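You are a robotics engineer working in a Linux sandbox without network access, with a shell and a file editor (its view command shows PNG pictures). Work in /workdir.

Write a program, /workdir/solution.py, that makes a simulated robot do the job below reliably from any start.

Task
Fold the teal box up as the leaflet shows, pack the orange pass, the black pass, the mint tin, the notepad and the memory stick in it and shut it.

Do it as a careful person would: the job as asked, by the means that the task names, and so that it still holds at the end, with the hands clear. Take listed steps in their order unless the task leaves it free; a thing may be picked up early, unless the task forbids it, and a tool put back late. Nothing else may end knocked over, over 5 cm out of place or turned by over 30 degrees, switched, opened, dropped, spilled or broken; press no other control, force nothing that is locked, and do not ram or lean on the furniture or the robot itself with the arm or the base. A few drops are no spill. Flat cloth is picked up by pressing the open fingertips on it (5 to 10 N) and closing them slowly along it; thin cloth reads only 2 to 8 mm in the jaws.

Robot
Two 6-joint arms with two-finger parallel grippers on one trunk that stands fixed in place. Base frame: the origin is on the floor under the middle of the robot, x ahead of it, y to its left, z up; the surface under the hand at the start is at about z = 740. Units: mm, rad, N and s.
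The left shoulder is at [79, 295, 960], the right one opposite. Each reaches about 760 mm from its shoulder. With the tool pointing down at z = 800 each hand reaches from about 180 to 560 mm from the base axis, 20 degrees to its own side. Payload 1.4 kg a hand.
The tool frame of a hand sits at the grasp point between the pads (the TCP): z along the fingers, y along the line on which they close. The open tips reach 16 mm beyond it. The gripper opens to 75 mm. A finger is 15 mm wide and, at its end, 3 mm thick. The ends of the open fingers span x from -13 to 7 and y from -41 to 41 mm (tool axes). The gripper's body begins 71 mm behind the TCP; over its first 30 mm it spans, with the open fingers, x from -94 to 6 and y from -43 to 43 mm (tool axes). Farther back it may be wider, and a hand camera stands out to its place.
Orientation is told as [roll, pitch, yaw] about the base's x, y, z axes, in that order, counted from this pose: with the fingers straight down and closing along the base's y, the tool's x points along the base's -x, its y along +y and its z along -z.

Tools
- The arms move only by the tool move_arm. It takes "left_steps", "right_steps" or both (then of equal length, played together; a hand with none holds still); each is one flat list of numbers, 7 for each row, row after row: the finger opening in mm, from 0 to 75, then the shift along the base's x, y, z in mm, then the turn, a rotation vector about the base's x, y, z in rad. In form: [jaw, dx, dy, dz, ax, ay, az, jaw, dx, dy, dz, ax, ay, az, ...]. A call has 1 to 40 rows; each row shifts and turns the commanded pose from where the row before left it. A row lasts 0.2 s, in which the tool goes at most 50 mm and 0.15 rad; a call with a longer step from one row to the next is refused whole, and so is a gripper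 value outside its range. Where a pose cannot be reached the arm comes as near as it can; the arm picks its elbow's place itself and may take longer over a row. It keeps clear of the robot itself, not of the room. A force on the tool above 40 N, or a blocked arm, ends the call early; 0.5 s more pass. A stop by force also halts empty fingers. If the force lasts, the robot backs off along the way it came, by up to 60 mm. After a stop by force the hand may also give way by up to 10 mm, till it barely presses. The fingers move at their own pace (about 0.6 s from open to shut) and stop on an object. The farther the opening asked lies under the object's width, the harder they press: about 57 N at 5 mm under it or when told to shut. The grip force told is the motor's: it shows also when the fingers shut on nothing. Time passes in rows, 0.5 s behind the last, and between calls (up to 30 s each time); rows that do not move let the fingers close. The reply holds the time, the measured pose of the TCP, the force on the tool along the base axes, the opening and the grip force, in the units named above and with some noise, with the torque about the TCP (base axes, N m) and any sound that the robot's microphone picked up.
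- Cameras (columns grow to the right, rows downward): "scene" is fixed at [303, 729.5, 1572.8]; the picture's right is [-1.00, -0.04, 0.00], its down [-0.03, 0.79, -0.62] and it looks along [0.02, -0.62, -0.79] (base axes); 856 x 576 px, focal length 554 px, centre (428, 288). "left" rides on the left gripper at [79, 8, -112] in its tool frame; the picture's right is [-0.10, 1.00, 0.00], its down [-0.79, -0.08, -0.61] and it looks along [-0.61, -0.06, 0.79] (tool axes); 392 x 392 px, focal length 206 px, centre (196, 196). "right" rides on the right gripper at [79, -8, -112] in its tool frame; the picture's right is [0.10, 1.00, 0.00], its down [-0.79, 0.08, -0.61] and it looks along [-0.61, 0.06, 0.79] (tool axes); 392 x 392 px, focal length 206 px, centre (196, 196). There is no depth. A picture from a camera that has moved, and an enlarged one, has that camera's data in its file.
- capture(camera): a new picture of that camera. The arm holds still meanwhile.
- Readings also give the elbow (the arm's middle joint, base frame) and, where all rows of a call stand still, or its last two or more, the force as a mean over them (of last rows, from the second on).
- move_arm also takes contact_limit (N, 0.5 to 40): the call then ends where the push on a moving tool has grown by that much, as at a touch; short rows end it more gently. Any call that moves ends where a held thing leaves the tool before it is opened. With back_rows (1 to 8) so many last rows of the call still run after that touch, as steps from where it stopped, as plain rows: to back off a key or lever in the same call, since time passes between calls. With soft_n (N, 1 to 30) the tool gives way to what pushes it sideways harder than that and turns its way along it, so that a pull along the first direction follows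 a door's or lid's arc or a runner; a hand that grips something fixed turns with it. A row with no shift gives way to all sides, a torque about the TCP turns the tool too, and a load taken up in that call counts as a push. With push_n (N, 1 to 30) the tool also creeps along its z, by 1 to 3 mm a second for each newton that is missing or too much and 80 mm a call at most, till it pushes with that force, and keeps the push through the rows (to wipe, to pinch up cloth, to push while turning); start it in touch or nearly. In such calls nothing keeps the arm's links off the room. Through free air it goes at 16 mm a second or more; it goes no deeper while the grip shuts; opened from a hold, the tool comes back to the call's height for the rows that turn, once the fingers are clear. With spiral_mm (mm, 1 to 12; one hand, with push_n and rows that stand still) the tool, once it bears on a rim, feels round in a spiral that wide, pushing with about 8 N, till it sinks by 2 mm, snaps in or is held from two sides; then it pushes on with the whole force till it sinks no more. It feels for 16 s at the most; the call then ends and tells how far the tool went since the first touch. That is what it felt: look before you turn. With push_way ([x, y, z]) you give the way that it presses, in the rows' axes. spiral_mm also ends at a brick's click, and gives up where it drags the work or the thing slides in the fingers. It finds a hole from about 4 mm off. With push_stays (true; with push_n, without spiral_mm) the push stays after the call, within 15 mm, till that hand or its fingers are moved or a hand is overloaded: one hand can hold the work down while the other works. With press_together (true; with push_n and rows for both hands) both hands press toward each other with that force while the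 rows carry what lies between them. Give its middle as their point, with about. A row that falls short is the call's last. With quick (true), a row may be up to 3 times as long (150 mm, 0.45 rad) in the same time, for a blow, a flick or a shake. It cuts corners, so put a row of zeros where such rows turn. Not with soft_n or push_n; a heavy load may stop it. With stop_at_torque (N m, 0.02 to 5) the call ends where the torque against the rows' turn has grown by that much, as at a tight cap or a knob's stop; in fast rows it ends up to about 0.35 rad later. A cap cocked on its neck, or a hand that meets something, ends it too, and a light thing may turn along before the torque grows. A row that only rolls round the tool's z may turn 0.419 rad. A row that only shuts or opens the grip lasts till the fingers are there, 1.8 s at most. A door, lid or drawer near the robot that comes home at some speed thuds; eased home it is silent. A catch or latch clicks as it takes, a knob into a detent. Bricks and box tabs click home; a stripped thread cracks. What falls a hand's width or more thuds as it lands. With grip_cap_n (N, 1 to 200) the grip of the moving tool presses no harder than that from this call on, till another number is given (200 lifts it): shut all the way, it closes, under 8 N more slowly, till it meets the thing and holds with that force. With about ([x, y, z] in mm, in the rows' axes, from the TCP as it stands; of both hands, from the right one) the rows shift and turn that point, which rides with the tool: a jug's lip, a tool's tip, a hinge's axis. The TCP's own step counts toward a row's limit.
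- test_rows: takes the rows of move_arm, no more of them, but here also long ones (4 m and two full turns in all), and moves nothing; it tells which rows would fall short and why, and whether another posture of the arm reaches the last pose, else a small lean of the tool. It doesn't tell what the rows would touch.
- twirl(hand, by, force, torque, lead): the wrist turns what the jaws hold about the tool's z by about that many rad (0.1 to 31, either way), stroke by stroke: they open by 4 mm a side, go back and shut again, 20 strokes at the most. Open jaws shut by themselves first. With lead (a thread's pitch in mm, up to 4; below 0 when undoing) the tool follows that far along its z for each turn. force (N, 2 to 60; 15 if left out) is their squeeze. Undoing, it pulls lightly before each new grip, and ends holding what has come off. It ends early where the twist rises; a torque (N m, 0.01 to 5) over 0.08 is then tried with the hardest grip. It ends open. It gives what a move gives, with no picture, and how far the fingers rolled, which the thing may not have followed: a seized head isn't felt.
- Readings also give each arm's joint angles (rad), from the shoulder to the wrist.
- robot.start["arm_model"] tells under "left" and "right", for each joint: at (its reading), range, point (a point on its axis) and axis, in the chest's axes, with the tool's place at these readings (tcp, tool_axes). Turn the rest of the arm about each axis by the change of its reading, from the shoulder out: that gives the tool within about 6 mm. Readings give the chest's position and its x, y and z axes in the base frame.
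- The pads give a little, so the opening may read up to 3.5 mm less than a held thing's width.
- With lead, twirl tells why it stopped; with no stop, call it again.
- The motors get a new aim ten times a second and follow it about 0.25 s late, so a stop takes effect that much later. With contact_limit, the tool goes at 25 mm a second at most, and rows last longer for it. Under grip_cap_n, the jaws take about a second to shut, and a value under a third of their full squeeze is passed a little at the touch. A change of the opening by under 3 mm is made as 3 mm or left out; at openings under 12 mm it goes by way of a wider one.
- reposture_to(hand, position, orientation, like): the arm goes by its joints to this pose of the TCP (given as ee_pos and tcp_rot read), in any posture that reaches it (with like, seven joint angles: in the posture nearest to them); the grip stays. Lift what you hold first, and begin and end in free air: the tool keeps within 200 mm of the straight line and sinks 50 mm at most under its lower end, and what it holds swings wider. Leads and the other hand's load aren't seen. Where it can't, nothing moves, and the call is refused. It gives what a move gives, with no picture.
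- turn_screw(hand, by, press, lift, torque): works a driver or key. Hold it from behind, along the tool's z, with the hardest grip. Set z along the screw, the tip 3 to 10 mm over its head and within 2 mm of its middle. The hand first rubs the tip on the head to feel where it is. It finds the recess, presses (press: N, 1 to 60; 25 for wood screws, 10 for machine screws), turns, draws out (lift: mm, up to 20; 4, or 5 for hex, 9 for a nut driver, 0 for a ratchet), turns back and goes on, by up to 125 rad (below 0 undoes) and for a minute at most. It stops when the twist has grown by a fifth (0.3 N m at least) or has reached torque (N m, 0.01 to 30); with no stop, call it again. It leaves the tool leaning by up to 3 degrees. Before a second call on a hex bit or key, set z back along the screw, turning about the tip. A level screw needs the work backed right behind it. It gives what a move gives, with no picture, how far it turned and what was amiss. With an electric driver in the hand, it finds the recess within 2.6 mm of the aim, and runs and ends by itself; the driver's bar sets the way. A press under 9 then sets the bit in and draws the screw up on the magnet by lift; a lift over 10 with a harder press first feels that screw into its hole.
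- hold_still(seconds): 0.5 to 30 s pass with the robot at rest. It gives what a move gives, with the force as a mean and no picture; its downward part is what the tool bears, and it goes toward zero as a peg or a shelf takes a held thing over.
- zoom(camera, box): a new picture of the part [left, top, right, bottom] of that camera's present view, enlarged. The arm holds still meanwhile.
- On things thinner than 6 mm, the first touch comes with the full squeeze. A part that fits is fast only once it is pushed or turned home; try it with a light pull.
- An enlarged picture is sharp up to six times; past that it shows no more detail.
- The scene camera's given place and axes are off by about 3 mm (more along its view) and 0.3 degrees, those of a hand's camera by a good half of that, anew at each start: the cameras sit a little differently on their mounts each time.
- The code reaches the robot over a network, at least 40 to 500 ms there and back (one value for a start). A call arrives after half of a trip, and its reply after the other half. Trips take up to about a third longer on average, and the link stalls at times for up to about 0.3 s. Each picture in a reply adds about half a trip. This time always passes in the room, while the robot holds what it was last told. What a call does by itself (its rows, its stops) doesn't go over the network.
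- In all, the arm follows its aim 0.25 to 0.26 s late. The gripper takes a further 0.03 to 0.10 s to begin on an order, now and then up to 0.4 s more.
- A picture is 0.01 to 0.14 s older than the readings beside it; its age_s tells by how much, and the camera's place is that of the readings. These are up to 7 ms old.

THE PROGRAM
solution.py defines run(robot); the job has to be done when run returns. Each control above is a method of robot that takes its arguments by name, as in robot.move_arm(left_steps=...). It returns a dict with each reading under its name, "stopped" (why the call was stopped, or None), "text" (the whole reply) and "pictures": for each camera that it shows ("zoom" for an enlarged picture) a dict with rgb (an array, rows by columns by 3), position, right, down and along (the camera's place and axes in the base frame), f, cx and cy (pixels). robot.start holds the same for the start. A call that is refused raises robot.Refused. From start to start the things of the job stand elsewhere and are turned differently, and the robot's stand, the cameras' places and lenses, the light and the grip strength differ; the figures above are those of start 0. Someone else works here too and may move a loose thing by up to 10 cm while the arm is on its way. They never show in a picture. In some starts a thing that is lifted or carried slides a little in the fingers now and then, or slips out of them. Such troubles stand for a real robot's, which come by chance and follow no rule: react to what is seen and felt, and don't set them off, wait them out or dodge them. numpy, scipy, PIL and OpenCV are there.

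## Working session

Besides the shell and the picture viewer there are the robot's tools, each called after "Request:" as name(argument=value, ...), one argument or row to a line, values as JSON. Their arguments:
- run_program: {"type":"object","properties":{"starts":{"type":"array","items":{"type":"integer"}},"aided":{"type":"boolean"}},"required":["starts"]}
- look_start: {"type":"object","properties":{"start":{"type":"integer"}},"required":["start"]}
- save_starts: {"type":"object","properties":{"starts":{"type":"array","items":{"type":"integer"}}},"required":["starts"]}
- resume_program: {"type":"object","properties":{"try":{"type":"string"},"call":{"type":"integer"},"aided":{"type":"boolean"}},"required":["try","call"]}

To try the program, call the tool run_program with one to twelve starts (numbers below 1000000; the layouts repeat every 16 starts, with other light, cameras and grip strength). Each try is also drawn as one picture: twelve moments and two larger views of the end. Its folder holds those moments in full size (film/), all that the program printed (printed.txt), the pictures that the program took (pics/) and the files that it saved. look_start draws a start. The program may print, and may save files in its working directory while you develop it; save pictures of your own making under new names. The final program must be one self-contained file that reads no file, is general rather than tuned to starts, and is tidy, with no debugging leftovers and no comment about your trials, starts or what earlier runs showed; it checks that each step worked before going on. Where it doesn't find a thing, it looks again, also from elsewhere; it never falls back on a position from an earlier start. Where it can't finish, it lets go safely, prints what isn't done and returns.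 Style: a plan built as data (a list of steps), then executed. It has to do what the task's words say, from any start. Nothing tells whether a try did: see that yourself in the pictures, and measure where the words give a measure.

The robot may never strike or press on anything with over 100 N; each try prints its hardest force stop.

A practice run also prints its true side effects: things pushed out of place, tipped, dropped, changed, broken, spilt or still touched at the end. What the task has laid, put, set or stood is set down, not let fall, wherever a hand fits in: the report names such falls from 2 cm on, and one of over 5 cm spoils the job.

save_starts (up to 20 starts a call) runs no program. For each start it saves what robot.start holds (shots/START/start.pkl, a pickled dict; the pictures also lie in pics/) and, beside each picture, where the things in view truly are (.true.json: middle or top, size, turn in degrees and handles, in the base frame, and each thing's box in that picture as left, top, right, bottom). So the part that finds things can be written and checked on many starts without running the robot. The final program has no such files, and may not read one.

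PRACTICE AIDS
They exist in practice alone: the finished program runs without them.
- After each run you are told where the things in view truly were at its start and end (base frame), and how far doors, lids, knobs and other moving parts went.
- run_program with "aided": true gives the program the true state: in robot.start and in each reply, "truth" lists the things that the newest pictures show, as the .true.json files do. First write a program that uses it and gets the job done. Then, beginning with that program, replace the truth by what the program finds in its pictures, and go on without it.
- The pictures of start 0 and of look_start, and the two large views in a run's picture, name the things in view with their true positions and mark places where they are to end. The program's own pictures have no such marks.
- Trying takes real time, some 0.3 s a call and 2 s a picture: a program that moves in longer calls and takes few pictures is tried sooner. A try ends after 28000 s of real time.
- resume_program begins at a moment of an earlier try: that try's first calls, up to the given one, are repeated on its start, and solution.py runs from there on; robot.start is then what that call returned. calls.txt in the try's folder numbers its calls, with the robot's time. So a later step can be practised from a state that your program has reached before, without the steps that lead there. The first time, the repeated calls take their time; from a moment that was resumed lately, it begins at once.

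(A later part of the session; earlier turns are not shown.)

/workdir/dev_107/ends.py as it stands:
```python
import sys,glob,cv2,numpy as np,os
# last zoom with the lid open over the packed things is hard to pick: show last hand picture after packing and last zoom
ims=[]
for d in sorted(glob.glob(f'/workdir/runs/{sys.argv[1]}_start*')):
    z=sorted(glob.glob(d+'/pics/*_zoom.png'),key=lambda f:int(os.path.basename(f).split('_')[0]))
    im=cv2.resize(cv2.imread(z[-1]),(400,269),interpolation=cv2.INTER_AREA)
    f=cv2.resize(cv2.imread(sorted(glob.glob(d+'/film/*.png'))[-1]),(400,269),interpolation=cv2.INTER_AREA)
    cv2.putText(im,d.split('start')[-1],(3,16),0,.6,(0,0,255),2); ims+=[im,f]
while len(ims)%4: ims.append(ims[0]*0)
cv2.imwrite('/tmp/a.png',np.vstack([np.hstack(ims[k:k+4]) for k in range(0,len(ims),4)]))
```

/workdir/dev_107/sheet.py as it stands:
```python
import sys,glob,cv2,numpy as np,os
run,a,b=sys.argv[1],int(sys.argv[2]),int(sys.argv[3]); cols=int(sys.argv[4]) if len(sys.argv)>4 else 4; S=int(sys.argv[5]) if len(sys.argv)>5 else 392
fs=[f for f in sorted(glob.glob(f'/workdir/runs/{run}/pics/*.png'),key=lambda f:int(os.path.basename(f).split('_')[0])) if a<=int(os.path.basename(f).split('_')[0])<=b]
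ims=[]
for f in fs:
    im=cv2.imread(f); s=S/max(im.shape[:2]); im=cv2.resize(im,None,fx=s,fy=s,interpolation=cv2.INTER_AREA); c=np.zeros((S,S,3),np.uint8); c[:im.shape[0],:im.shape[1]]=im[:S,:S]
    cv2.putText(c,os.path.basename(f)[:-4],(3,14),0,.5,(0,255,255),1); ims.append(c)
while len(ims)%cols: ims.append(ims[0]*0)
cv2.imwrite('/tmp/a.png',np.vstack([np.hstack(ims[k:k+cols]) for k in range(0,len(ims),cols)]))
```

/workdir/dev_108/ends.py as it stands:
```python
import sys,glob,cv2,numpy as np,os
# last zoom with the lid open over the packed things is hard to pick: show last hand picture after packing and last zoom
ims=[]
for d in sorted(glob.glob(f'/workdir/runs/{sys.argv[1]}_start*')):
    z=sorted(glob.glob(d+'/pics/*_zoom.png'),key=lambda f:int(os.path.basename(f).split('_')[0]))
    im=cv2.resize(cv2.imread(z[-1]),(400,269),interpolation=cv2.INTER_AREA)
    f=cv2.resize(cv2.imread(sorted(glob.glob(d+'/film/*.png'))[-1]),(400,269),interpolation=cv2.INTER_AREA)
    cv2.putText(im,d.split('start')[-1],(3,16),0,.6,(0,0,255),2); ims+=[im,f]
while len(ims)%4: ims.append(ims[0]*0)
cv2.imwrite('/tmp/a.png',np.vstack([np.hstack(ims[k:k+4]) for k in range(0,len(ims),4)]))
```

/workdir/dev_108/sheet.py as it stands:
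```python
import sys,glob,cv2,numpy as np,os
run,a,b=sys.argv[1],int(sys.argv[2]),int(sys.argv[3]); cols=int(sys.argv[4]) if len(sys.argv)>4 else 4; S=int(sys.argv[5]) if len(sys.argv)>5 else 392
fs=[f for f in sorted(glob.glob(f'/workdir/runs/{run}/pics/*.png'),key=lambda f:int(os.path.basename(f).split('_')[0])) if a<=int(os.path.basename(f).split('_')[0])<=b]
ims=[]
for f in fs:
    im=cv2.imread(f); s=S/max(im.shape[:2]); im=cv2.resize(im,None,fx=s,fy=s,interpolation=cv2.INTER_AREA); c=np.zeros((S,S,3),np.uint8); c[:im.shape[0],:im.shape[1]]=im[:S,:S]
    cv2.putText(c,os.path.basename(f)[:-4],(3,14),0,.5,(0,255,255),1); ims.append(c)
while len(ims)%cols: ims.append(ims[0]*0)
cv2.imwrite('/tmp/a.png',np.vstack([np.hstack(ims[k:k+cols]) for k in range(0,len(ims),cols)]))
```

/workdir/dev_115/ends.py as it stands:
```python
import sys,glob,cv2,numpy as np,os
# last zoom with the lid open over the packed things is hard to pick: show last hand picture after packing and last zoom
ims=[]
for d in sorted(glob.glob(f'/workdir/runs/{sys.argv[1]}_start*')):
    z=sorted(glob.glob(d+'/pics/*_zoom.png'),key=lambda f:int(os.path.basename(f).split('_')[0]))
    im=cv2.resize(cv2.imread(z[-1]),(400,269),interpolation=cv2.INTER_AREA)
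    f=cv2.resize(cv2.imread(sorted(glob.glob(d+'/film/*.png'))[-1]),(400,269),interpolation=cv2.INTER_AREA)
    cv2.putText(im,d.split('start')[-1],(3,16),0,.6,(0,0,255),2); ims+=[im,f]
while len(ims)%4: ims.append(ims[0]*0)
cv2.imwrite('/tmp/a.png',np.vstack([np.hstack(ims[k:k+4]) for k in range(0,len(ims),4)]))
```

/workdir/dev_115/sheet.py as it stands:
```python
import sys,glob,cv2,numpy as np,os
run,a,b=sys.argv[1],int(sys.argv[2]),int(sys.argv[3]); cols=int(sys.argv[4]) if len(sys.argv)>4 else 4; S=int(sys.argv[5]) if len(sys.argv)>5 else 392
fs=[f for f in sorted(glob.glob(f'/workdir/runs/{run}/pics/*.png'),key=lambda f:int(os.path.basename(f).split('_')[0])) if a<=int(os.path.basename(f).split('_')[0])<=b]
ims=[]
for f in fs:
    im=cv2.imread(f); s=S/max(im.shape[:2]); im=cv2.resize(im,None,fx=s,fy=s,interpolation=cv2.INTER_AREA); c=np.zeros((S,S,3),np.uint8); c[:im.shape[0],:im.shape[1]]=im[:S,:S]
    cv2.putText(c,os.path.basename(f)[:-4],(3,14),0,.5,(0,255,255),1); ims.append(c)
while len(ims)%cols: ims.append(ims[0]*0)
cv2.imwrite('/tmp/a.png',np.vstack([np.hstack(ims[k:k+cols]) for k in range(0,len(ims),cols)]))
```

```bash
cd /workdir/dev; python3 ends.py 116; ls /tmp/a.png; grep -n "class SetBack" -A60 work.py
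```

```text
/tmp/a.png
664:class SetBack(Step):
665-    """One hand pushes the shut box by its near side till all of it stands on the table."""
666-    result, ranges, tries = {}, Shut.ranges, 3
667-
668-    def lack(self, room):
669-        return room.edge - room.box.corners()[..., 0].min() - self.enough
670-
671-    def ways(self, box, room):
672-        facing, strokes = room.box.frame[0, 0], []
673-        side = "left side" if facing > 0 else "right side"
674-        inward = -box.creases[side][:3, 0]
675-        shift = inward * min((self.lack(room) + 25) / abs(facing), 120)
676-        after = Box(pose(shift) @ box.frame, box.angles)
677-        for how in grid((-120, -90, -60, -30, 30, 60, 90, 120), (-14, -4, 6, 16), (-15, 0, 15)):
678-            yaw, lean, tilt = how
679-            r = leaning(box.creases[side], yaw, -lean, tilt)
680-            met = Point(touching(box, side, r, put(box.poses[side], (28, 0, 0)), -inward), FREE, 5, box)
681-            first, last = met.clear(-15 * inward), met.clear(shift, 5)._replace(box=after)
682-            back = last.clear(-15 * inward, 8)
683-            strokes.append(Stroke(0, NAMES, (16 - lean + abs(tilt)) / 150, how, come=[first.hover(100), first],
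684-                                  push=[met, last], leave=[back, back.hover(100)]))
685-        return Ways(strokes), None
686-
687-    def do(self, job):
688-        (work,) = job.approach(self)
689-        job.hands.follow(work.hand, work.come + work.push + work.leave)
690-        self.check(job, self.result)
691-
692-
693-PACKING = [
694-    Pack("orange pass", place=(-55, -21), yaw=0),
695-    Pack("black pass", place=(55, -21), yaw=0),
696-    Pack("mint tin", place=(-37, 56), yaw=0),
697-    Pack("notepad", place=(39, 56), yaw=0),
698-    Pack("memory stick", place=(0, -10), yaw=90),
699-]
700-EARS = [
701-    Push("left front ear", peak=142, enough=74, ahead=1),
702-    Push("left back ear", peak=158, enough=87),
703-    Push("right front ear", peak=137, enough=74, ahead=1),
704-    Push("right back ear", peak=158, enough=87),
705-]
706-WINGS = [
707-    Fold("right lid wing", peak=157, enough=87),
708-    Fold("left lid wing", peak=161, enough=87),
709-]
710-# A step that comes a second time is looked at afresh, and done again only if it has come undone.
711-PLAN = [
712-    *[Fetch(step.name) for step in PACKING],
713-    Fold("right side", peak=112, enough=50, ahead=1),
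714-    Push("right side", peak=155, enough=86),
715-    Fold("left side", peak=112, enough=50, ahead=1),
716-    Push("left side", peak=155, enough=86),
717-    *EARS,
718-    Fold("wall top", peak=112, enough=48, ahead=6),
719-    *EARS,
720-    RaiseFront("front wall", peak=80, enough=25),
721-    RollIn("front wall", enough=265),
722-    *WINGS,
723-    Fold("lid flap", peak=133, enough=72),
724-    *WINGS,
```

View /workdir/runs/116_start250/film.png

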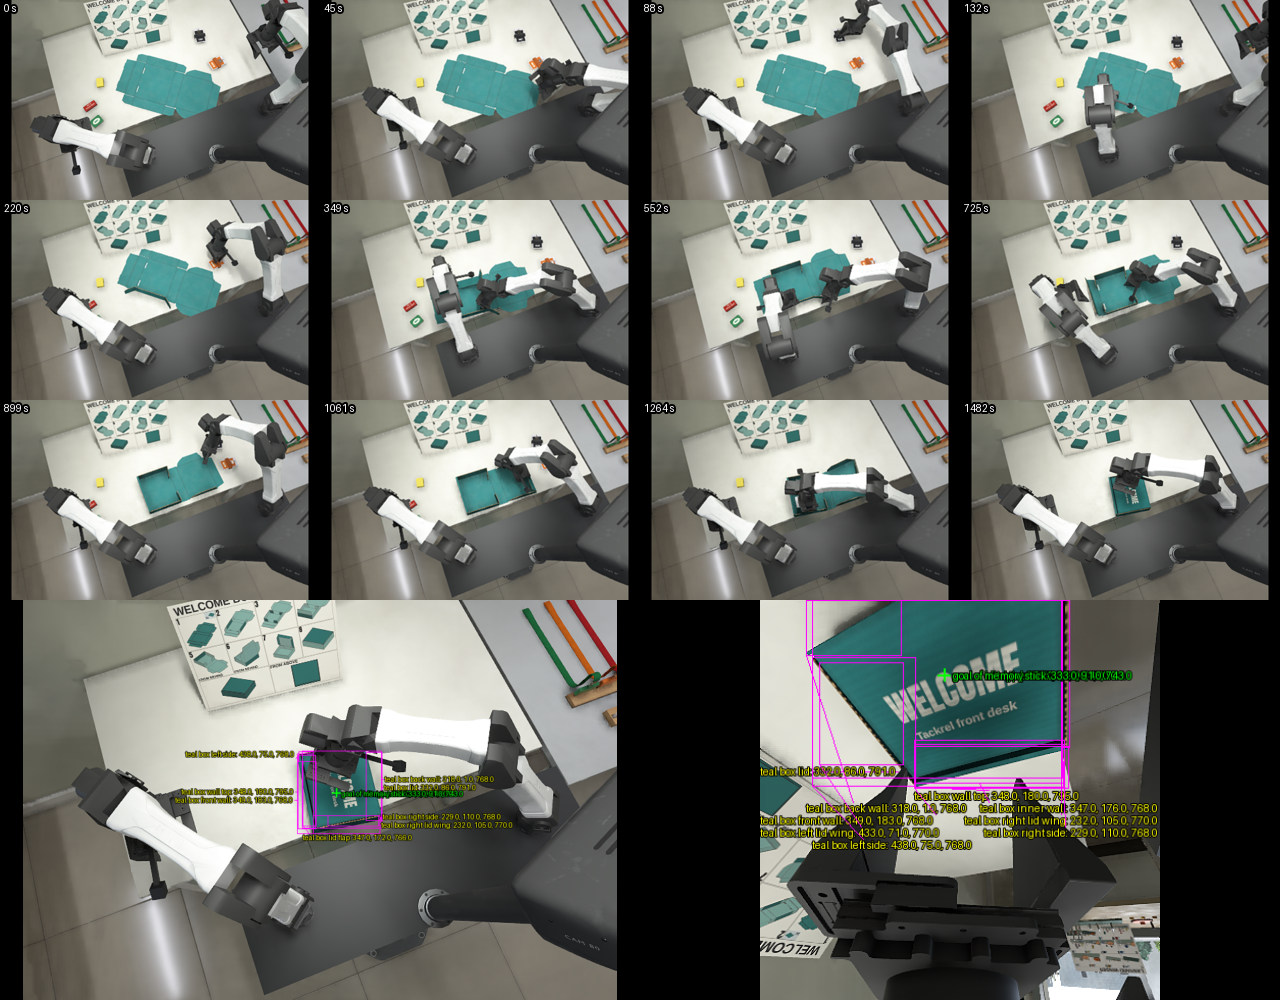

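```bash
cd /workdir/runs/116_start250; tail -60 calls.txt | cut -c1-220; ls pics | tail -30; cat printed.txt
```

```text
718 1385.6 s capture
719 1385.7 s zoom
720 1388.7 s move_arm
721 1390.0 s move_arm
722 1398.5 s move_arm
723 1398.6 s capture
724 1398.7 s capture
725 1398.8 s zoom
726 1401.9 s move_arm
727 1403.7 s move_arm
728 1404.5 s move_arm
729 1406.1 s move_arm
730 1407.8 s move_arm
731 1409.2 s move_arm
732 1410.6 s move_arm
733 1412.4 s move_arm
734 1414.2 s move_arm
735 1416.0 s move_arm
736 1417.8 s move_arm
737 1420.8 s move_arm
738 1424.6 s move_arm
739 1437.1 s hold_still
740 1438.6 s move_arm
741 1446.1 s move_arm
742 1446.1 s capture
743 1446.2 s capture
744 1446.3 s zoom
745 1449.2 s move_arm
746 1449.3 s capture
747 1453.7 s move_arm
748 1456.5 s move_arm
749 1456.6 s capture
750 1458.8 s move_arm
751 1459.6 s move_arm
752 1461.0 s move_arm
753 1461.8 s move_arm
754 1462.5 s reposture_to
755 1463.3 s reposture_to
756 1463.3 s capture
757 1463.5 s zoom
758 1465.3 s move_arm
759 1466.0 s move_arm
760 1467.4 s move_arm
761 1468.2 s move_arm
762 1468.9 s reposture_to
763 1469.7 s reposture_to
764 1469.8 s capture
765 1469.8 s zoom
766 1471.7 s move_arm
767 1472.4 s move_arm
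768 1473.8 s move_arm
769 1474.6 s move_arm
770 1475.3 s reposture_to
771 1476.1 s reposture_to
772 1477.5 s move_arm
773 1478.3 s move_arm
774 1479.6 s move_arm
775 1480.6 s move_arm
776 1481.3 s reposture_to
777 1482.1 s reposture_to
776_left.json
776_left.png
777_right.json
777_right.png
778_zoom.json
778_zoom.png
782_left.json
782_left.png
783_right.json
783_right.png
784_zoom.json
784_zoom.png
802_left.json
802_left.png
803_right.json
803_right.png
804_zoom.json
804_zoom.png
806_left.json
806_left.png
809_right.json
809_right.png
816_right.json
816_right.png
817_zoom.json
817_zoom.png
824_right.json
824_right.png
825_zoom.json
825_zoom.png
Not done: SetBack box, Shut lid; the box doesn't stay as it should.
```

```bash
cd /workdir/dev; sed -n 1,200p work.py; sed -n 724,760p work.py
```

```text
# ---------------------------------------------------------------- getting the box and the hands ready

class Job:
    """The robot at its table."""

    def __init__(self, robot):
        self.body, self.room = Body(robot), Room(Box(HOME))
        self.hands = Hands(self.body, self.room)
        self.eyes = Eyes(self.hands)
        self.content, self.doubted = 0.0, HOME
        self.done, self.ahead, self.chosen, self.failed = [], [], [], []

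    def settle(self, step):
        """The best strokes for a step. Where the arms lack room for it or for those ahead, the box is slid first."""
        for slides_left in range(4, -1, -1):
            box, tasks = Box(HOME, self.room.box.angles), []
            for coming in {id(coming): coming for coming in [step] + self.ahead}.values():
                tasks.append(coming.ways(box, self.room))
                box = box.folded(coming.result)
            for ways in filter(None, tasks[0]):
                ways.shun(self.failed)
            here = [self.hands.best(*task, self.room.box.frame @ inv(HOME)) for task in tasks]
            score = min(map(score_of, here)) if self.room.safe(self.room.box.frame) > 0 else -1
            flat = self.room.box.angles["back wall"] < 6
            frame = self.better_place(tasks, score) if score < self.content and slides_left and flat else None
            say(" settle", np.round([h[0] for h in here], 2).tolist(), *[f"{s.hand[0]}{s.how}" for s in here[0][1]], "" if frame is None else xyyaw(frame))
            if frame is None:
                break
            self.slide(frame)
            self.content = 0.08 * slides_left
        if not here[0][1]:
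            raise Trouble("the arms have no room")
        self.content, self.ahead, self.chosen = min(here[0][0] - 0.15, 0.3), [], [stroke.how for stroke in here[0][1]]
        return here[0][1]

    def path_to(self, frame):
        """The box's states on its way to a frame."""
        box, middle = self.room.box, pose((0, 110, 0))
        return [box] + [Box(step @ inv(middle), box.angles) for step in between(box.frame @ middle, frame @ middle, 40, 0.2, 2)]

    def better_place(self, tasks, score):
        """The frame at which the box best suits some tasks, if getting it there is worth it."""
        room, hands, options = self.room, self.hands, []
        square = np.pi * np.round(yaw_of(room.box.frame) / np.pi)
        things = {name: footprint(name, frame) for name, frame in room.things.items() if frame[2, 3] == TABLE}
        for x, y, yaw in grid(range(335, 520, 20), range(-180, 181, 30), np.radians((-20, -10, 0, 10, 20))):
            frame = flat_pose(x, y, square + yaw)
            if room.safe(frame) > 20 and distance(room.box.frame, frame, 0) < 220 and distance(room.box.frame, frame) > 10:
                near = [name for name, points in things.items() if room.box.distances(put(room.box.frame @ inv(frame), points)).min() < 16]
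                cost = 0.06 + distance(room.box.frame, frame, 250) / 1000 + 0.2 * len(near)
                options += [(1 - cost, cost, frame)] * ("leaflet" not in near)
        for ways in filter(None, sum(tasks, ())):
            options = [(min(hope, hands.hope(ways, frame @ inv(HOME)) - cost), cost, frame) for hope, cost, frame in options]
            options = [option for option in options if option[0] > max(score, -0.4)]
        best = (score, None)
        for k, (hope, cost, frame) in enumerate(sorted(options, key=score_of, reverse=True)):
            if hope < best[0] + 0.05 or k >= (16 if best[0] > 0.2 else 150):
                break
            cleared = room.in_the_way(self.path_to(frame)[1:])
            for task in tasks:
                if hope > best[0] + 0.05:
                    hope = min(hope, hands.best(*task, frame @ inv(HOME), cleared)[0] - cost)
            if hope > best[0] + 0.05 and all(self.free_spots(name, self.path_to(frame)) for name in cleared):
                best = (hope, frame)
        return best[1]

    def slide(self, frame):
        """Slides the box to a frame, with one hand pressed on its floor and the other on its lid."""
        hands = self.hands
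        for name in self.room.in_the_way(self.path_to(frame)[1:]):
            self.eyes.inspect(name)
            self.bring(name, self.path_to(frame))
        boxes = self.path_to(frame)
        score, pair = hands.best(presses("lid", grid((-60, 0, 60), (200, 275)), boxes, 9, 4),
                                 presses("floor", grid((-55, 0, 55), (-45, 10)), boxes, 9, 4), np.eye(4))
        say(" slide", round(score, 2), *[f"{s.hand[0]}{s.how}" for s in pair])
        if not pair or self.room.in_the_way(boxes[1:], 3):
            raise Trouble("the hands can't slide the box")
        hands.arrive({s.hand: s.come[0].pose for s in pair}, dict.fromkeys(HANDS, 0))
        hands.together({s.hand: s.press[0].landing() for s in pair})
        for k in [*range(1, len(boxes)), -1, -1, -1]:
            ends = {s.hand: (hands.arm[s.hand].goal, s.press[k].pose) for s in pair}
            rows = max(distance(*poses, 0) for poses in ends.values()) // 8 + 1
            if k > 0 or max(np.hypot(*hands.lag(hand)[:2]) for hand in HANDS) > 4:
                for hand, arm in hands.arm.items():
                    arm.trim[:2] += np.clip(0.8 * hands.lag(hand)[:2], -10, 10)
                hands.together({s.hand: [s.press[k]._replace(pose=p, pace=12) for p in between(*ends[s.hand], 99, 9, rows)] for s in pair})
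        for arm in hands.arm.values():
            arm.trim = np.zeros(6)
        hands.together({s.hand: [s.press[-1]._replace(push=s.press[0].push)] * 2 + s.press[-1].lifting() + [s.press[-1].hover(85)] for s in pair})
        self.room.box = boxes[-1]
        self.eyes.see()

    def approach(self, step):
        """Takes the hands over the start of a step's strokes, and gives the strokes as aimed by a look from there."""
        strokes = self.settle(step)
        for _ in range(3):
            planned, goals = self.room.box, {s.hand: s.come[0].pose for s in strokes}
            far = lambda: max(distance(self.hands.arm[s.hand].goal, goals[s.hand]) for s in strokes) > 60
            unseen = far()
            self.hands.only(goals, {s.hand: s.jaw for s in strokes})
            if unseen:
                self.eyes.see()
            if np.abs(self.room.box.corners() - planned.corners()).max() > 14:
                strokes = self.settle(step)
            elif not far():
                break
        self.hands.only({s.hand: s.come[0].pose for s in strokes}, {s.hand: s.jaw for s in strokes})
        return [s.placed(s.hand, self.eyes.move_for(s.hand)) for s in strokes]

    def take_hold(self, step):
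        """Has one hand hold the box and takes the other to its work."""
        work, hold = self.approach(step)
        point = hold.press[0]
        if hold.jaw:
            shut = point._replace(jaw=1)
            self.hands.follow(hold.hand, hold.come + [point.clear(FREE, 10)] * 2 + [shut.clear(FREE)] * 6 + [shut], grip_cap_n=20)
        else:
            self.hands.follow(hold.hand, hold.come + point.landing())
        self.hands.follow(work.hand, work.come)
        return work, hold

    def let_go(self, work, hold):
        self.hands.relax(work.hand, work.leave)
        point = hold.press[0]
        self.hands.relax(hold.hand, ([point.clear(FREE)._replace(jaw=hold.jaw)] * 4 if hold.jaw else point.lifting()) + hold.come)

    def suited(self, name, frames, boxes, least):
        """The best of some frames for a thing, in easy reach and clear of the box in some states, each with a dislike."""
        room, spots = self.room, []
        for frame in frames:
            points = footprint(name, frame)
            others = min(off_block(points, thing, SIZES[other]).min() for other, thing in room.things.items() if other != name)
            from_box = min(box.distances(points).min() for box in boxes)
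            if min(others, from_box) > least and frame[0, 3] >= max(room.edge + 40, 260) and room.span[0] <= frame[1, 3] <= room.span[1]:
                spots.append((frame, (max(130 - from_box, 0) + max(50 - others, 0) + max(stretch(frame) - 490, 0)) / 150 + abs(frame[0, 3] - 400) / 700))
        return sorted(spots, key=lambda spot: spot[1])[:5]

    def free_spots(self, name, boxes):
        """Frames on the table to which a thing may be carried, each with a dislike."""
        now = self.room.things[name]
        arm = self.hands.arm[nearer(now[:3, 3])]
        places = grid(range(270, 565, 25), arm.side * np.arange(max(np.multiply(self.room.span, arm.side)), 150, -35))
        spots = []
        for turn in (0, -0.6, 0.6, np.pi / 2):
            frames = [flat_pose(*place, yaw_of(now) + turn + np.radians(bearing(arm, place) - bearing(arm, now[:, 3]))) for place in places]
            spots += [(frame, dislike + abs(turn) / 5) for frame, dislike in self.suited(name, [f for f in frames if stretch(f) < 520], boxes, 20)]
        return spots

    def bring(self, name, boxes=None):
        """Puts a thing where it is easy to take, clear of the box; one that no hand can grip is drawn along the table."""
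        hands, room, frame = self.hands, self.room, self.room.things[name]
        boxes = boxes or [room.box.folded({"back wall": 0, "lid": 0})]
        if not self.carry(name, self.free_spots(name, boxes)) and frame[2, 3] == TABLE:
            goals = self.suited(name, [pose(80 * rot(turn * UP)[:, 0]) @ frame for turn in np.radians(range(0, 360, 30))], boxes, 8)[:3]
            heading = bearing(hands.arm[nearer(frame[:3, 3])], frame[:, 3])
            for work in hands.best(drags(room.box, name, frame, heading, goals).shun(self.failed), None, np.eye(4))[1] if goals else ():
                say(" drag", name, work.how)
                hands.only({work.hand: work.come[0].pose}, {work.hand: 0})
                top, end = work.press
                hands.follow(work.hand, top.landing() + [end] + end.lifting() + [end.hover()])
                room.things[name] = pose(gap(top.pose, end.pose)[:3] * (1, 1, 0)) @ frame
                self.eyes.inspect(name)
                self.failed += [work.how] * int(distance(frame, room.things[name], 0) < 25)

    def carry(self, name, goals):
        """Carries a thing to one of some frames. Tells whether a hand had room for that."""
        hands, room, eyes = self.hands, self.room, self.eyes
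        packed = {other: frame for other, frame in room.things.items() if frame[2, 3] > TABLE and other != name}
        ways = carries(room.box, name, room.things[name], goals, packed.items()) if goals else None
        strokes = hands.best(ways, None, np.eye(4), packed)[1] if ways else []
        if not strokes:
            return False
        (work,) = strokes
        hand, arm, (_, goal) = work.hand, hands.arm[work.hand], work.how
        say(" carry", name, hand, work.how[0], "lean", np.degrees(np.arccos(-work.take[0].pose[2, 2])).round(), xyyaw(goal).round())
        take, up = self.pick(name, work)
        width, lay, over, other = arm.width, work.lay[0], work.over[0], hands.arm[OTHER[hand]]
        load = put(inv(take.pose), footprint(name, room.things[name]))
        path = hands.route(hand, up.pose, over.pose, width, balls(other, other.goal, 75)[0], load, [name])[1]
        if self.body.move({hand: [up._replace(pace=8)] + [Point(step, pace=25) for step in path] + [over]}):
            self.body.anchor(hand)
            lay, over, goal = take, up, room.things[name]
        elif goal[2, 3] > TABLE:
            planned = room.box.frame
            eyes.see(visits=0)
            goal, lay = room.box.frame @ inv(planned) @ goal, lay.placed(eyes.move_for(hand, planned))
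        hands.follow(hand, [over, lay.clear(24 * UP, 10)])
        arm.trim[:2] += np.clip(hands.lag(hand)[:2], -4, 4)
        hands.follow(hand, [lay.clear(9 * UP, 6), lay._replace(pace=3), lay])
        if arm.width < width - 9:
            raise Trouble(f"the {name} slipped out")
        room.things[name] = goal
        room.laid.add(name)
        lay = lay.clear(-UP * min(hands.lag(hand)[2] + 1, 0))
        hands.follow(hand, [lay] + [lay._replace(jaw=arm.width + 8)] * 4)
        hands.follow(hand, [lay.clear(20 * UP, 6), over, over.hover(95)._replace(jaw=75)])
        view = eyes.take(hand)
    *WINGS,
    RaiseBack("back wall", peak=58, enough=8, ahead=12),
    StandBack("back wall", enough=28),
    *PACKING,
    *PACKING,
    Shut("lid", enough=174),
    SetBack("box", enough=12),
    Shut("lid", enough=170),
]


def run(robot):
    job, plan = Job(robot), copy.deepcopy(PLAN)
    try:
        job.eyes.survey()
        execute(job, plan)
    except Exception as trouble:
        print(f"Not done: {', '.join(f'{type(step).__name__} {step.name}' for step in plan)}; {trouble}.")
        job.hands.retreat()


def execute(job, plan):
    """Takes the steps off the plan as they get done."""
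    while plan:
        step = plan[0]
        if stage(job, plan): return  # DEV
        job.content, job.failed = 0.55, []
        job.ahead = [coming for coming in plan[1:1 + step.ahead] if coming not in job.done]
        doubtful = step in job.done
        for _ in range(step.tries):
            try:
                if doubtful:
                    step.check(job, {})
                if step.lack(job.room) <= 0:
                    break
                doubtful = False
                step.do(job)
```

```bash
cd /workdir/dev; sed -n 760,800p work.py; grep -n "edge" *.py | grep -v "^ex\|^harness" | grep -E "^(room|survey|look|work|things|moves|ways)" | head -30; python3 sheet.py 116_start250 720 830 5 300
```

```text
                step.do(job)
            except Trouble:
                say("TROUBLE", sys.exc_info()[1])
                doubtful = True
                job.failed += job.chosen
                job.hands.retreat()
        if step.lack(job.room) > 6:
            raise Trouble(f"the {step.name} doesn't stay as it should")
        job.done.append(plan.pop(0))
    job.hands.only()
look.py:73:        self.room.edge = min(blank.frame[0, 3] - 160, *(frame[0, 3] - 30 for frame in self.room.things.values()))
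look.py:76:        say("survey edge", round(self.room.edge), *[f"{k[:3]}{xyyaw(f).round()}" for k, f in self.room.things.items()])
look.py:84:            edges = match_outline(shot, self.room.box)
look.py:85:            if edges:
look.py:86:                shots.append((shot, edges))
moves.py:74:        """The room between fingers that press down and the table's edge."""
moves.py:75:        return np.where(pushes[..., 2] < -7, poses[..., 0, :3] @ TIP + poses[..., 0, 3] - self.room.edge, np.inf) / 15
room.py:17:# The closed fingers' edges: x and half thickness at each z of the tool.
room.py:108:        self.edge, self.span = 0.0, (0.0, 0.0)
room.py:112:        """How far the box's weight bears behind the table's edge."""
room.py:113:        return min(frame[0, 3], put(frame, (0, 100, 0))[0]) - self.edge
survey.py:37:    """The blank's edges in a picture whose camera may be some degrees off: points, pixels and normals."""
ways.py:20:    """The pose in which the lowest edge of the closed fingers stands on a point."""
ways.py:27:    edges = FINGER_EDGES @ r.T
ways.py:29:    origin[2] = tip[2] - edges[:, 2].min()
ways.py:32:    t = (BOUNDS[NAMES.index(name)][:, None] - put(panel, origin + edges)) / np.where(np.abs(d) < 1e-6, 1e-6, d)
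ways.py:86:        """Sets the outer fingertip on the table and draws it up against the panel's edge."""
ways.py:93:        """Lifts the panel by the grip of one pad on its edge."""
ways.py:97:        """Lets the gripped edge walk up the pad."""
ways.py:187:    where they lean too far for the pads to bear, hooked over its far edge."""
work.py:137:            if min(others, from_box) > least and frame[0, 3] >= max(room.edge + 40, 260) and room.span[0] <= frame[1, 3] <= room.span[1]:
work.py:268:    """One hand lifts a short panel by its edge, stroke by stroke, and then bends it over."""
work.py:669:        return room.edge - room.box.corners()[..., 0].min() - self.enough
```

View /tmp/a.png

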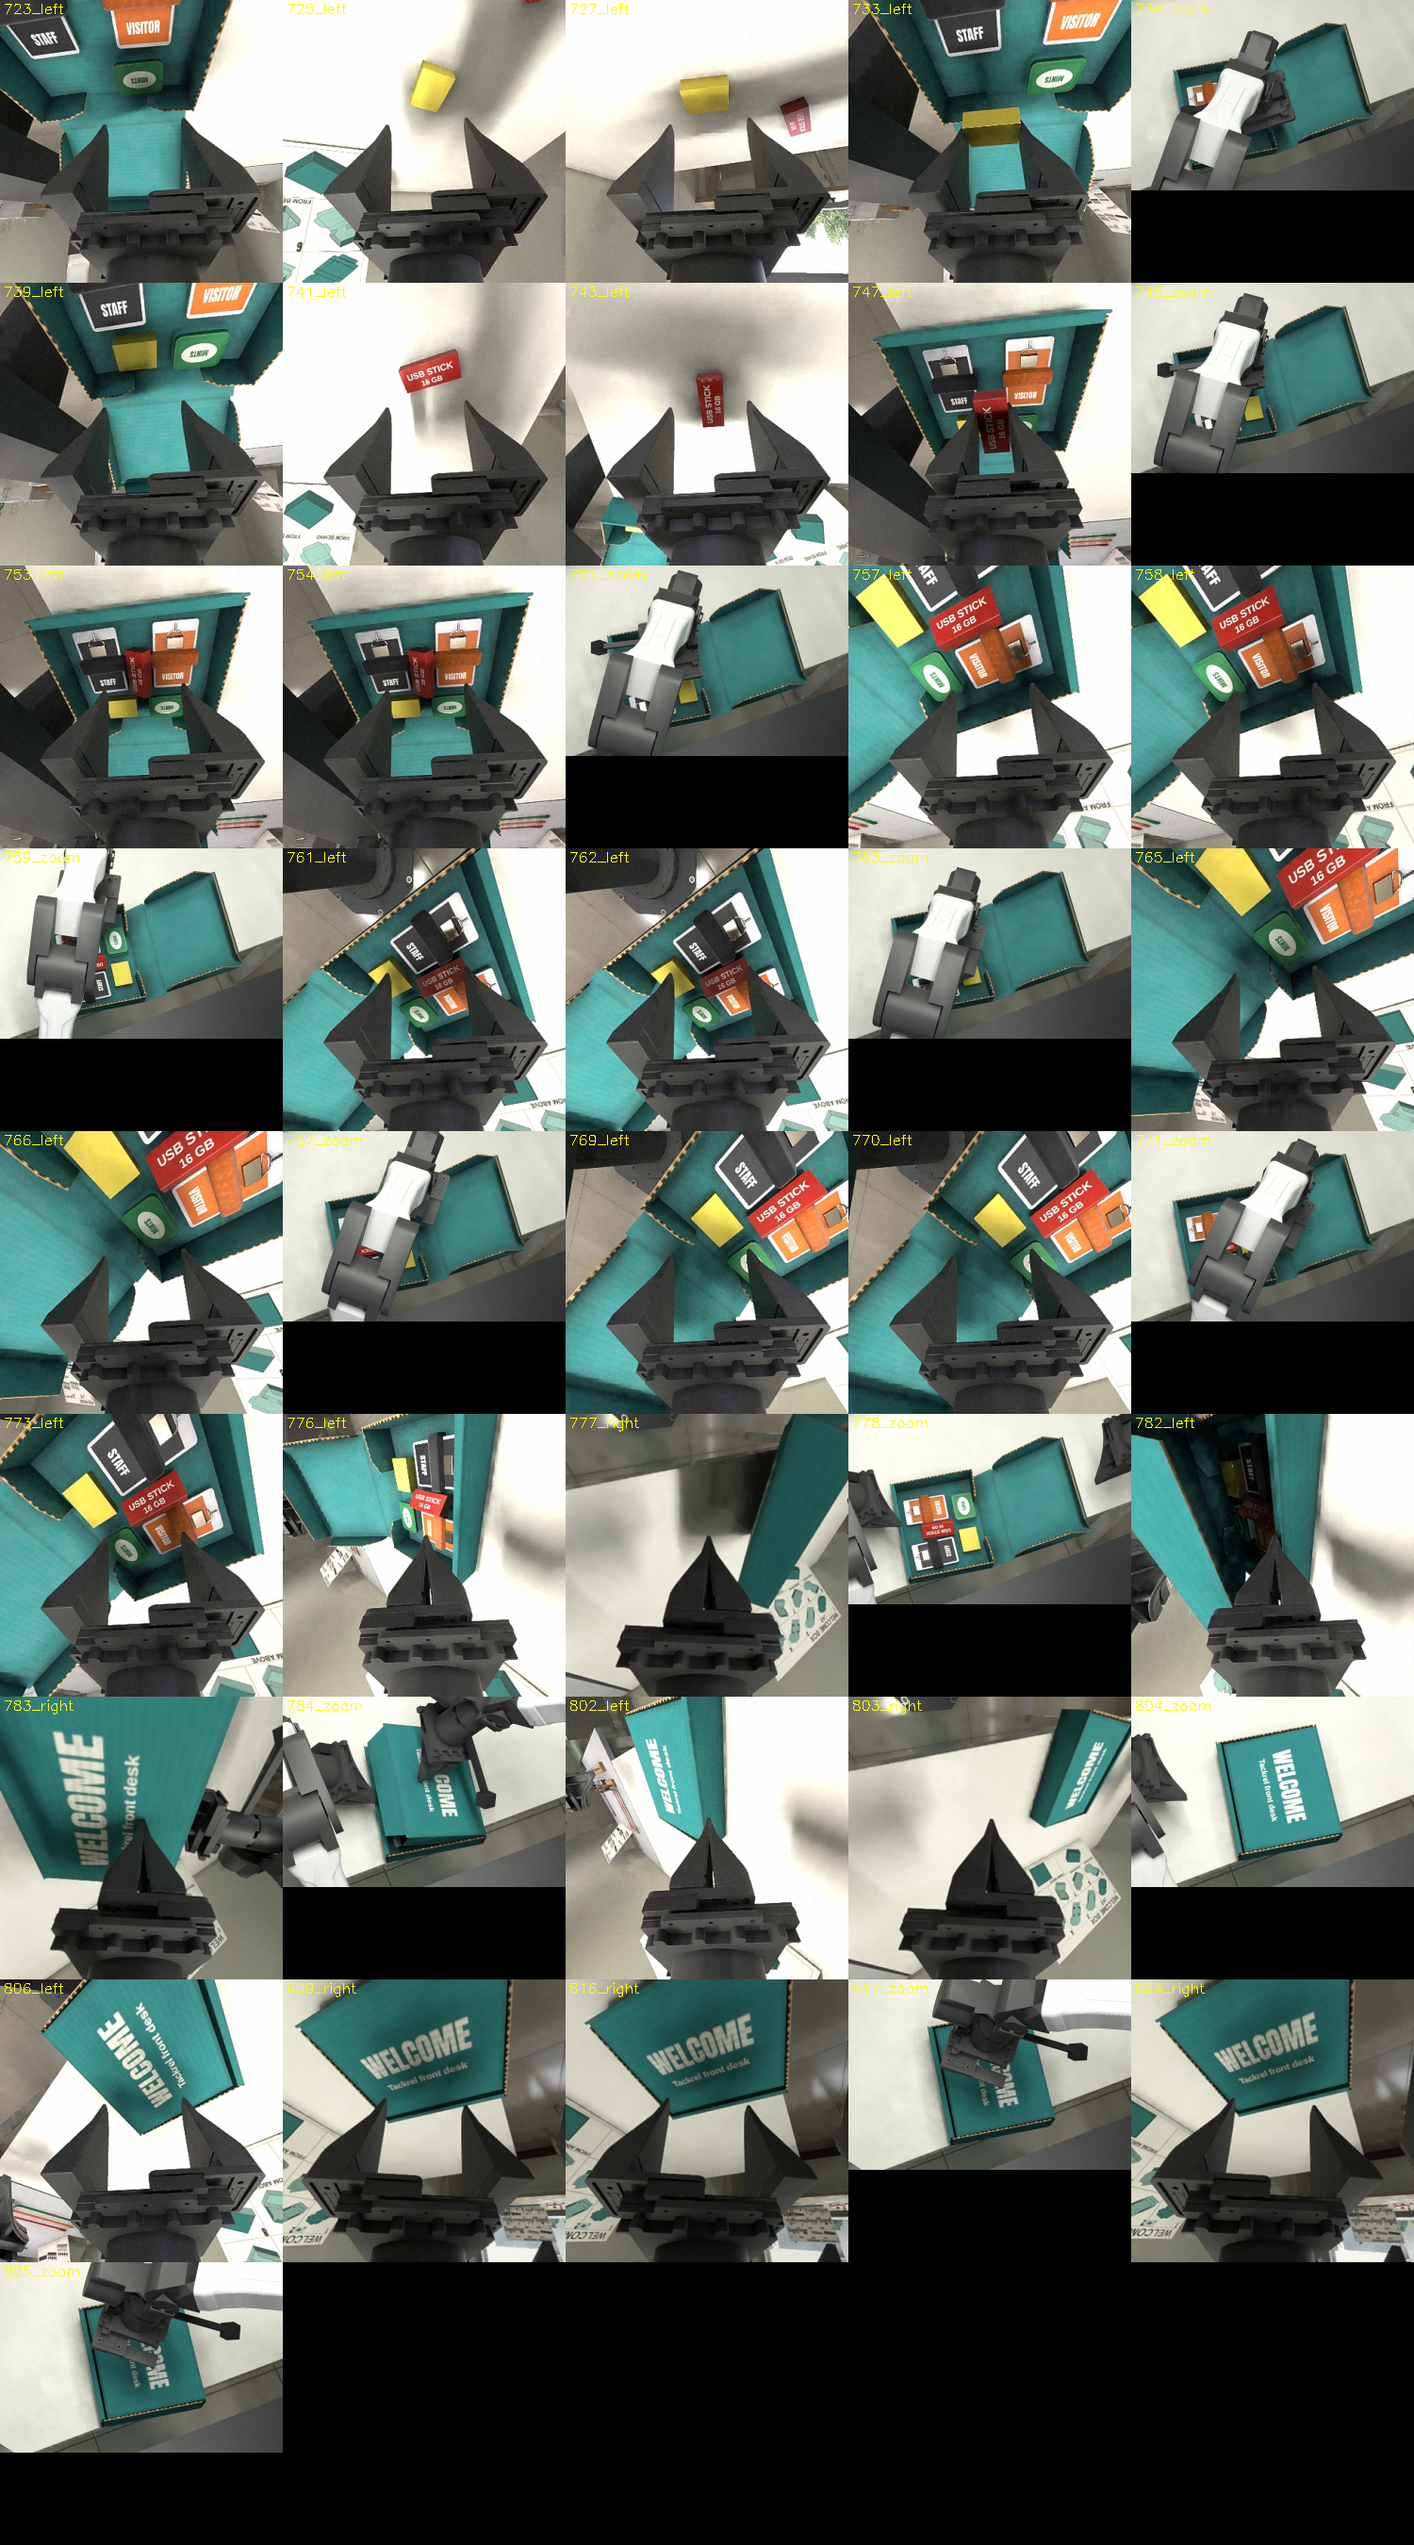

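```bash
cd /workdir/dev; ls; sed -n 1,60p dry.py; sed -n 1,140p moves.py
```

```text
arms.py
box.py
build.sh
calls.py
corr.py
dry.py
dry_back.py
dry_far.py
dry_far2.py
dry_stand.py
ed.py
ends.py
exp.py
exp_070_tuck.py
exp_base.py
eyes.py
fb.py
fin.py
final.py
flp.py
geo.py
harness.py
lay.py
lg.sh
load.py
look.py
maps.py
moves.py
packed.py
pics.py
pv.py
py
res.py
room.py
setmain.py
sheet.py
side.py
sm.py
survey.py
t.py
tb.py
tb2.py
things.py
tk.py
tools.py
tr.py
tx.py
vt.py
vw.py
ways.py
work.py
from load import *
from lay import truth
LEAF={0:(648,12,-12),1:(620,76,-9),2:(720,-5,0),3:(650,-93,-12),4:(780,-47,12),5:(616,-37,3),6:(740,50,3),7:(686,-58,-15),8:(645,-190,-4),9:(660,-9,-6),10:(698,155,-6),11:(635,184,-3),12:(600,-80,14),13:(586,120,2),14:(656,135,0),15:(635,-25,3)}
def setup(n):
    class R: start=pickle.load(open(f'../shots/{n}/start.pkl','rb'))
    job=Job(R); T=truth(n); room=job.room
    F=lambda k: flat_pose(*T[k]['centre'][:2],np.radians(T[k]['yaw']))
    room.box=Box(F('teal box')); room.things={k:F(k) for k in LOOKS}
    x,y,a=LEAF[n]; room.things['leaflet']=flat_pose(x,y,np.radians(a))@pose(r=rot((0,np.radians(27),0)))
    room.edge=min(room.box.frame[0,3]-160,*(f[0,3]-30 for f in room.things.values()))
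    ac=[f[1,3] for f in room.things.values()]; room.span=min(ac)-60,max(ac)+60
    return job
def dry(n):
    job=setup(n); room=job.room; out=[]; m.say=lambda *a: 0
    def carry(name,goals):
        s,st=job.hands.best(carries(room.box,name,room.things[name],goals),None,np.eye(4),[k for k,f in room.things.items() if f[2,3]>TABLE]) if goals else (0,[])
        if st: room.things[name]=st[0].how[1]
        out.append(f"{name[:3]}{'>' if st and st[0].how[1][2,3]==TABLE else ''}{s*100:.0f}"); return bool(st)
    def slide(frame):
        for name in room.in_the_way(job.path_to(frame)[1:]): job.bring(name,job.path_to(frame))
        if room.in_the_way(job.path_to(frame)[1:],3): out.append('BLOCKED')
        boxes=job.path_to(frame)
        s,_=job.hands.best(presses("lid", grid((-60, 0, 60), (200, 275)), boxes, 9, 4),presses("floor", grid((-55, 0, 55), (-45, 10)), boxes, 9, 4), np.eye(4))
        out.append(f'[{ints(xyyaw(frame))}:{s*100:.0f}]'); room.box=boxes[-1]
    job.carry=carry; job.hands.arrive=job.hands.follow=lambda *a,**k: 0; job.slide=slide; t=time.time()
    for k,step in enumerate(PLAN[:38]):
        job.content,job.ahead=.55,PLAN[k+1:k+1+step.ahead]
        if isinstance(step,Fetch):
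            for _ in range(3):
                if step.lack(room)<=0: break
                if isinstance(step,Pack) and carry(step.name,step.goals(room.box.frame)): room.laid.add(step.name); continue
                job.carry=carry; job.hands.arrive=job.hands.follow=lambda *a,**k: 0; f=room.things[step.name]; job.bring(step.name); out.append('bring'+ints(xyyaw(room.things[step.name])[:2]))
            continue
        try: job.settle(step); s=job.hands.best(*step.ways(Box(HOME,room.box.angles),room),room.box.frame@inv(HOME))[0]
        except Trouble: s=-1
        out.append(f"{SHORT[step.name]}{s*100:.0f}"); room.box=room.box.folded(step.result)
    print(n,*out,f'{time.time()-t:.0f}s',flush=True)
if __name__=='__main__':
    for n in sys.argv[1].split(','): dry(int(n))


# ---------------------------------------------------------------- choosing and making moves

OTHER = dict(zip(HANDS, HANDS[::-1]))
# back, aside and up, and how far the shoulder lifts the whole arm (rad)
DETOURS = [(0, 0, 0, 0), (0, 0, 50, 0), (40, 0, 100, 0), (0, 90, 40, 0), (40, 90, 110, 0), (60, 0, 170, 0), (50, 180, 90, 0),
           (80, 120, 190, 0), (0, 0, 20, 0.3), (0, 0, 30, 0.4)]


class Trouble(Exception):
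    """A step can't go on as planned."""


class Stroke:
    """One way for a hand to do something, as named lists of points. How tells it from the others of its kind."""

    def __init__(self, jaw, touched, dislike, how, **parts):
        self.jaw, self.touched, self.dislike, self.how, self.parts = jaw, touched, dislike, how, parts
        self.points = sum(parts.values(), [])

    def placed(self, hand, move):
        """The stroke as one hand makes it, moved from where it was planned."""
        stroke = copy.copy(self)
        vars(stroke).update({part: [point.placed(move) for point in points] for part, points in self.parts.items()}, hand=hand, move=move)
        return stroke


class Ways:
    """The strokes of one kind for which the box leaves room."""

    def __init__(self, strokes, hands=HANDS):
        points = [point for stroke in strokes for point in stroke.points]
        poses, pushes = np.array([point.pose for point in points]), np.array([point.push for point in points])
        jaws = np.array([point.jaw or stroke.jaw for stroke in strokes for point in stroke.points])
        room, kinds = np.zeros(len(points)), {}
        for k, kind in enumerate((point.box, tuple(stroke.touched)) for stroke in strokes for point in stroke.points):
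            kinds.setdefault(kind, []).append(k)
        for kind, numbers in kinds.items():
            for some in np.array_split(numbers, len(numbers) // 100 + 1):
                room[some] = box_room(hand_balls(poses[some], jaws[some]), *kind)
        room = room.reshape(len(strokes), -1).min(1)
        dislikes = np.array([stroke.dislike for stroke in strokes]) - 0.6 * np.minimum(room, 1)
        self.hands, self.touched = hands, list(strokes[0].touched)
        self.strokes = list(itertools.compress(strokes, room > 0))
        self.poses, self.pushes, self.jaws = (a.reshape(len(strokes), -1, *a.shape[1:])[room > 0] for a in (poses, pushes, jaws))
        self.dislikes = (dislikes - dislikes.min())[room > 0]

    def shun(self, failed):
        """Dislikes strokes for each time that they have failed."""
        self.dislikes += [0.4 * failed.count(stroke.how) for stroke in self.strokes]
        return self


def resting_place(arm, eye):
    """The pose aside from the work at which an arm hides least of the table from an eye."""
    def hidden(place):
        misses = np.linalg.norm(np.cross((balls(arm, place, 75)[0] - eye)[:, None], rays), axis=-1)
        return round((misses < RADII[:, None]).any(0).mean(), 1)

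    rays = unit(vec(*grid(range(200, 650, 30), range(-350, 351, 30), [TABLE])) - eye)
    aside = pose((260, 470 * arm.side, 990), tool(0))
    return min((turn(vec(60, 300 * arm.side, 0), UP, swing * arm.side) @ aside for swing in (0, 0.35, 0.7)), key=hidden)


class Hands:
    """Picks among ways to do a thing the one with the most room, and takes the hands there."""

    def __init__(self, body, room):
        self.body, self.room, self.arm = body, room, body.arm
        self.park = {hand: resting_place(arm, body.robot.start["pictures"]["scene"]["position"]) for hand, arm in self.arm.items()}

    def borne(self, poses, pushes):
        """The room between fingers that press down and the table's edge."""
        return np.where(pushes[..., 2] < -7, poses[..., 0, :3] @ TIP + poses[..., 0, 3] - self.room.edge, np.inf) / 15

    def hope(self, ways, move):
        """About what the best score may be at the most."""
        some = slice(None, None, len(ways.strokes) // 150 + 1)
        poses = move @ ways.poses[some, 1::max(ways.poses.shape[1] // 5, 1)]
        room = np.min([off_stand(hand_balls(poses, 0)).min((1, 2)) / 25, self.borne(move @ ways.poses[some], ways.pushes[some]).min(1)], 0, initial=1)
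        reach = np.max([posture(self.arm[hand], poses)[1].min(1) / 0.3 for hand in ways.hands], 0)
        return (np.minimum(room, reach) - ways.dislikes[some]).max(initial=-1)

    def rate(self, hand, ways, move, ignored):
        """The strokes that leave a hand room, the best first: their numbers, that room, their true and their ordered balls."""
        arm, poses = self.arm[hand], move @ ways.poses
        k = np.flatnonzero(posture(arm, poses)[1].min(1) > 0)
        poses, pushes = poses[k], ways.pushes[k] @ move[:3, :3].T
        centres, inside = balls(arm, poses, ways.jaws[k])
        told, told_inside = ordered(arm, poses, pushes, ways.jaws[k])
        room = np.min([self.room.score(centres, inside, ways.touched + ignored), told_inside / 0.1,
                       off_stand(told).min(-1) / 12, self.borne(poses, pushes)], (0, 2), initial=1)
        order = [i for i in np.argsort(ways.dislikes[k] - room, kind="stable") if room[i] > 0]
        return k[order], room[order], centres[order], told[order]

    def best(self, works, holds, move, ignored=()):
        """The score of the best stroke, or pair of strokes for the two hands, and the strokes."""
        best = (-1.0, [])
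        for hand in works.hands:
            rated = list(zip(*self.rate(hand, works, move, list(ignored))))[:24]
            if holds and rated:
                numbers, rooms, others, others_told = self.rate(OTHER[hand], holds, move, list(ignored))
            for k, room, centres, told in rated:
                if room - works.dislikes[k] <= best[0]:
                    break
                if not holds:
                    best = (room - works.dislikes[k], [(works.strokes[k], hand)])
                    continue
                if not len(numbers):
                    break
                dislikes = works.dislikes[k] + holds.dislikes[numbers]
                hopes = np.min([rooms, apart(told[1::2], others_told[:, -1], OUTERMOST).min(0) / 20 - 1], 0, initial=room) - dislikes
                for j in np.argsort(-hopes, kind="stable")[:12]:
                    if hopes[j] <= best[0]:
                        break
                    between_them = min(apart(centres, others[j, -1]).min() / 40, apart(told, others_told[j, -1]).min() / 20 - 1,
                                       apart(told[0], others_told[j, 0]).min() / 15 - 1)
                    score = min(hopes[j], between_them - dislikes[j])
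                    if between_them > 0 and score > best[0]:
                        best = (score, [(works.strokes[k], hand), (holds.strokes[numbers[j]], OTHER[hand])])
        return best[0], [stroke.placed(hand, move) for stroke, hand in best[1]]

    def route(self, hand, start, goal, jaw, other, load=None, ignored=()):
        """The score of the best way from one pose to another, past the other hand's balls, and the way. A load is points of the tool."""
        arm, room = self.arm[hand], self.room
        ends = posture(arm, np.array([start, goal]))[0]
        count = int(max(np.abs(ends[1] - ends[0]).max() / 0.12, np.linalg.norm(gap(start, goal)[:3]) / 30)) + 1
        t = np.linspace(0, 1, count + 1)
        arch = np.minimum(1.3 * np.sin(np.pi * t), 1)[:, None]
        best = (-np.inf, None)
        for k, (back, aside, up, lift) in enumerate(DETOURS):
            share = np.sin(np.pi / 2 * t) ** 2 if lift else t
            path = pose(arm.errors[6:9]) @ arm.chain.forward(ends[0] + share[:, None] * (ends[1] - ends[0]) - arch * (0, lift, 0, 0, 0, 0))[0]
            path[0], path[-1] = start, goal
            path[:, :3, 3] += arch * vec(-back, aside * arm.side, up)
            centres, inside = balls(arm, path, jaw)
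            away = np.clip(np.minimum(*(np.linalg.norm(centres[:, 0] - end[0], axis=1) for end in centres[[0, -1]])) / 12, 1, 6)
            over_box = np.minimum(box_room(centres, room.box) / away, 1)
            if load is not None:
```

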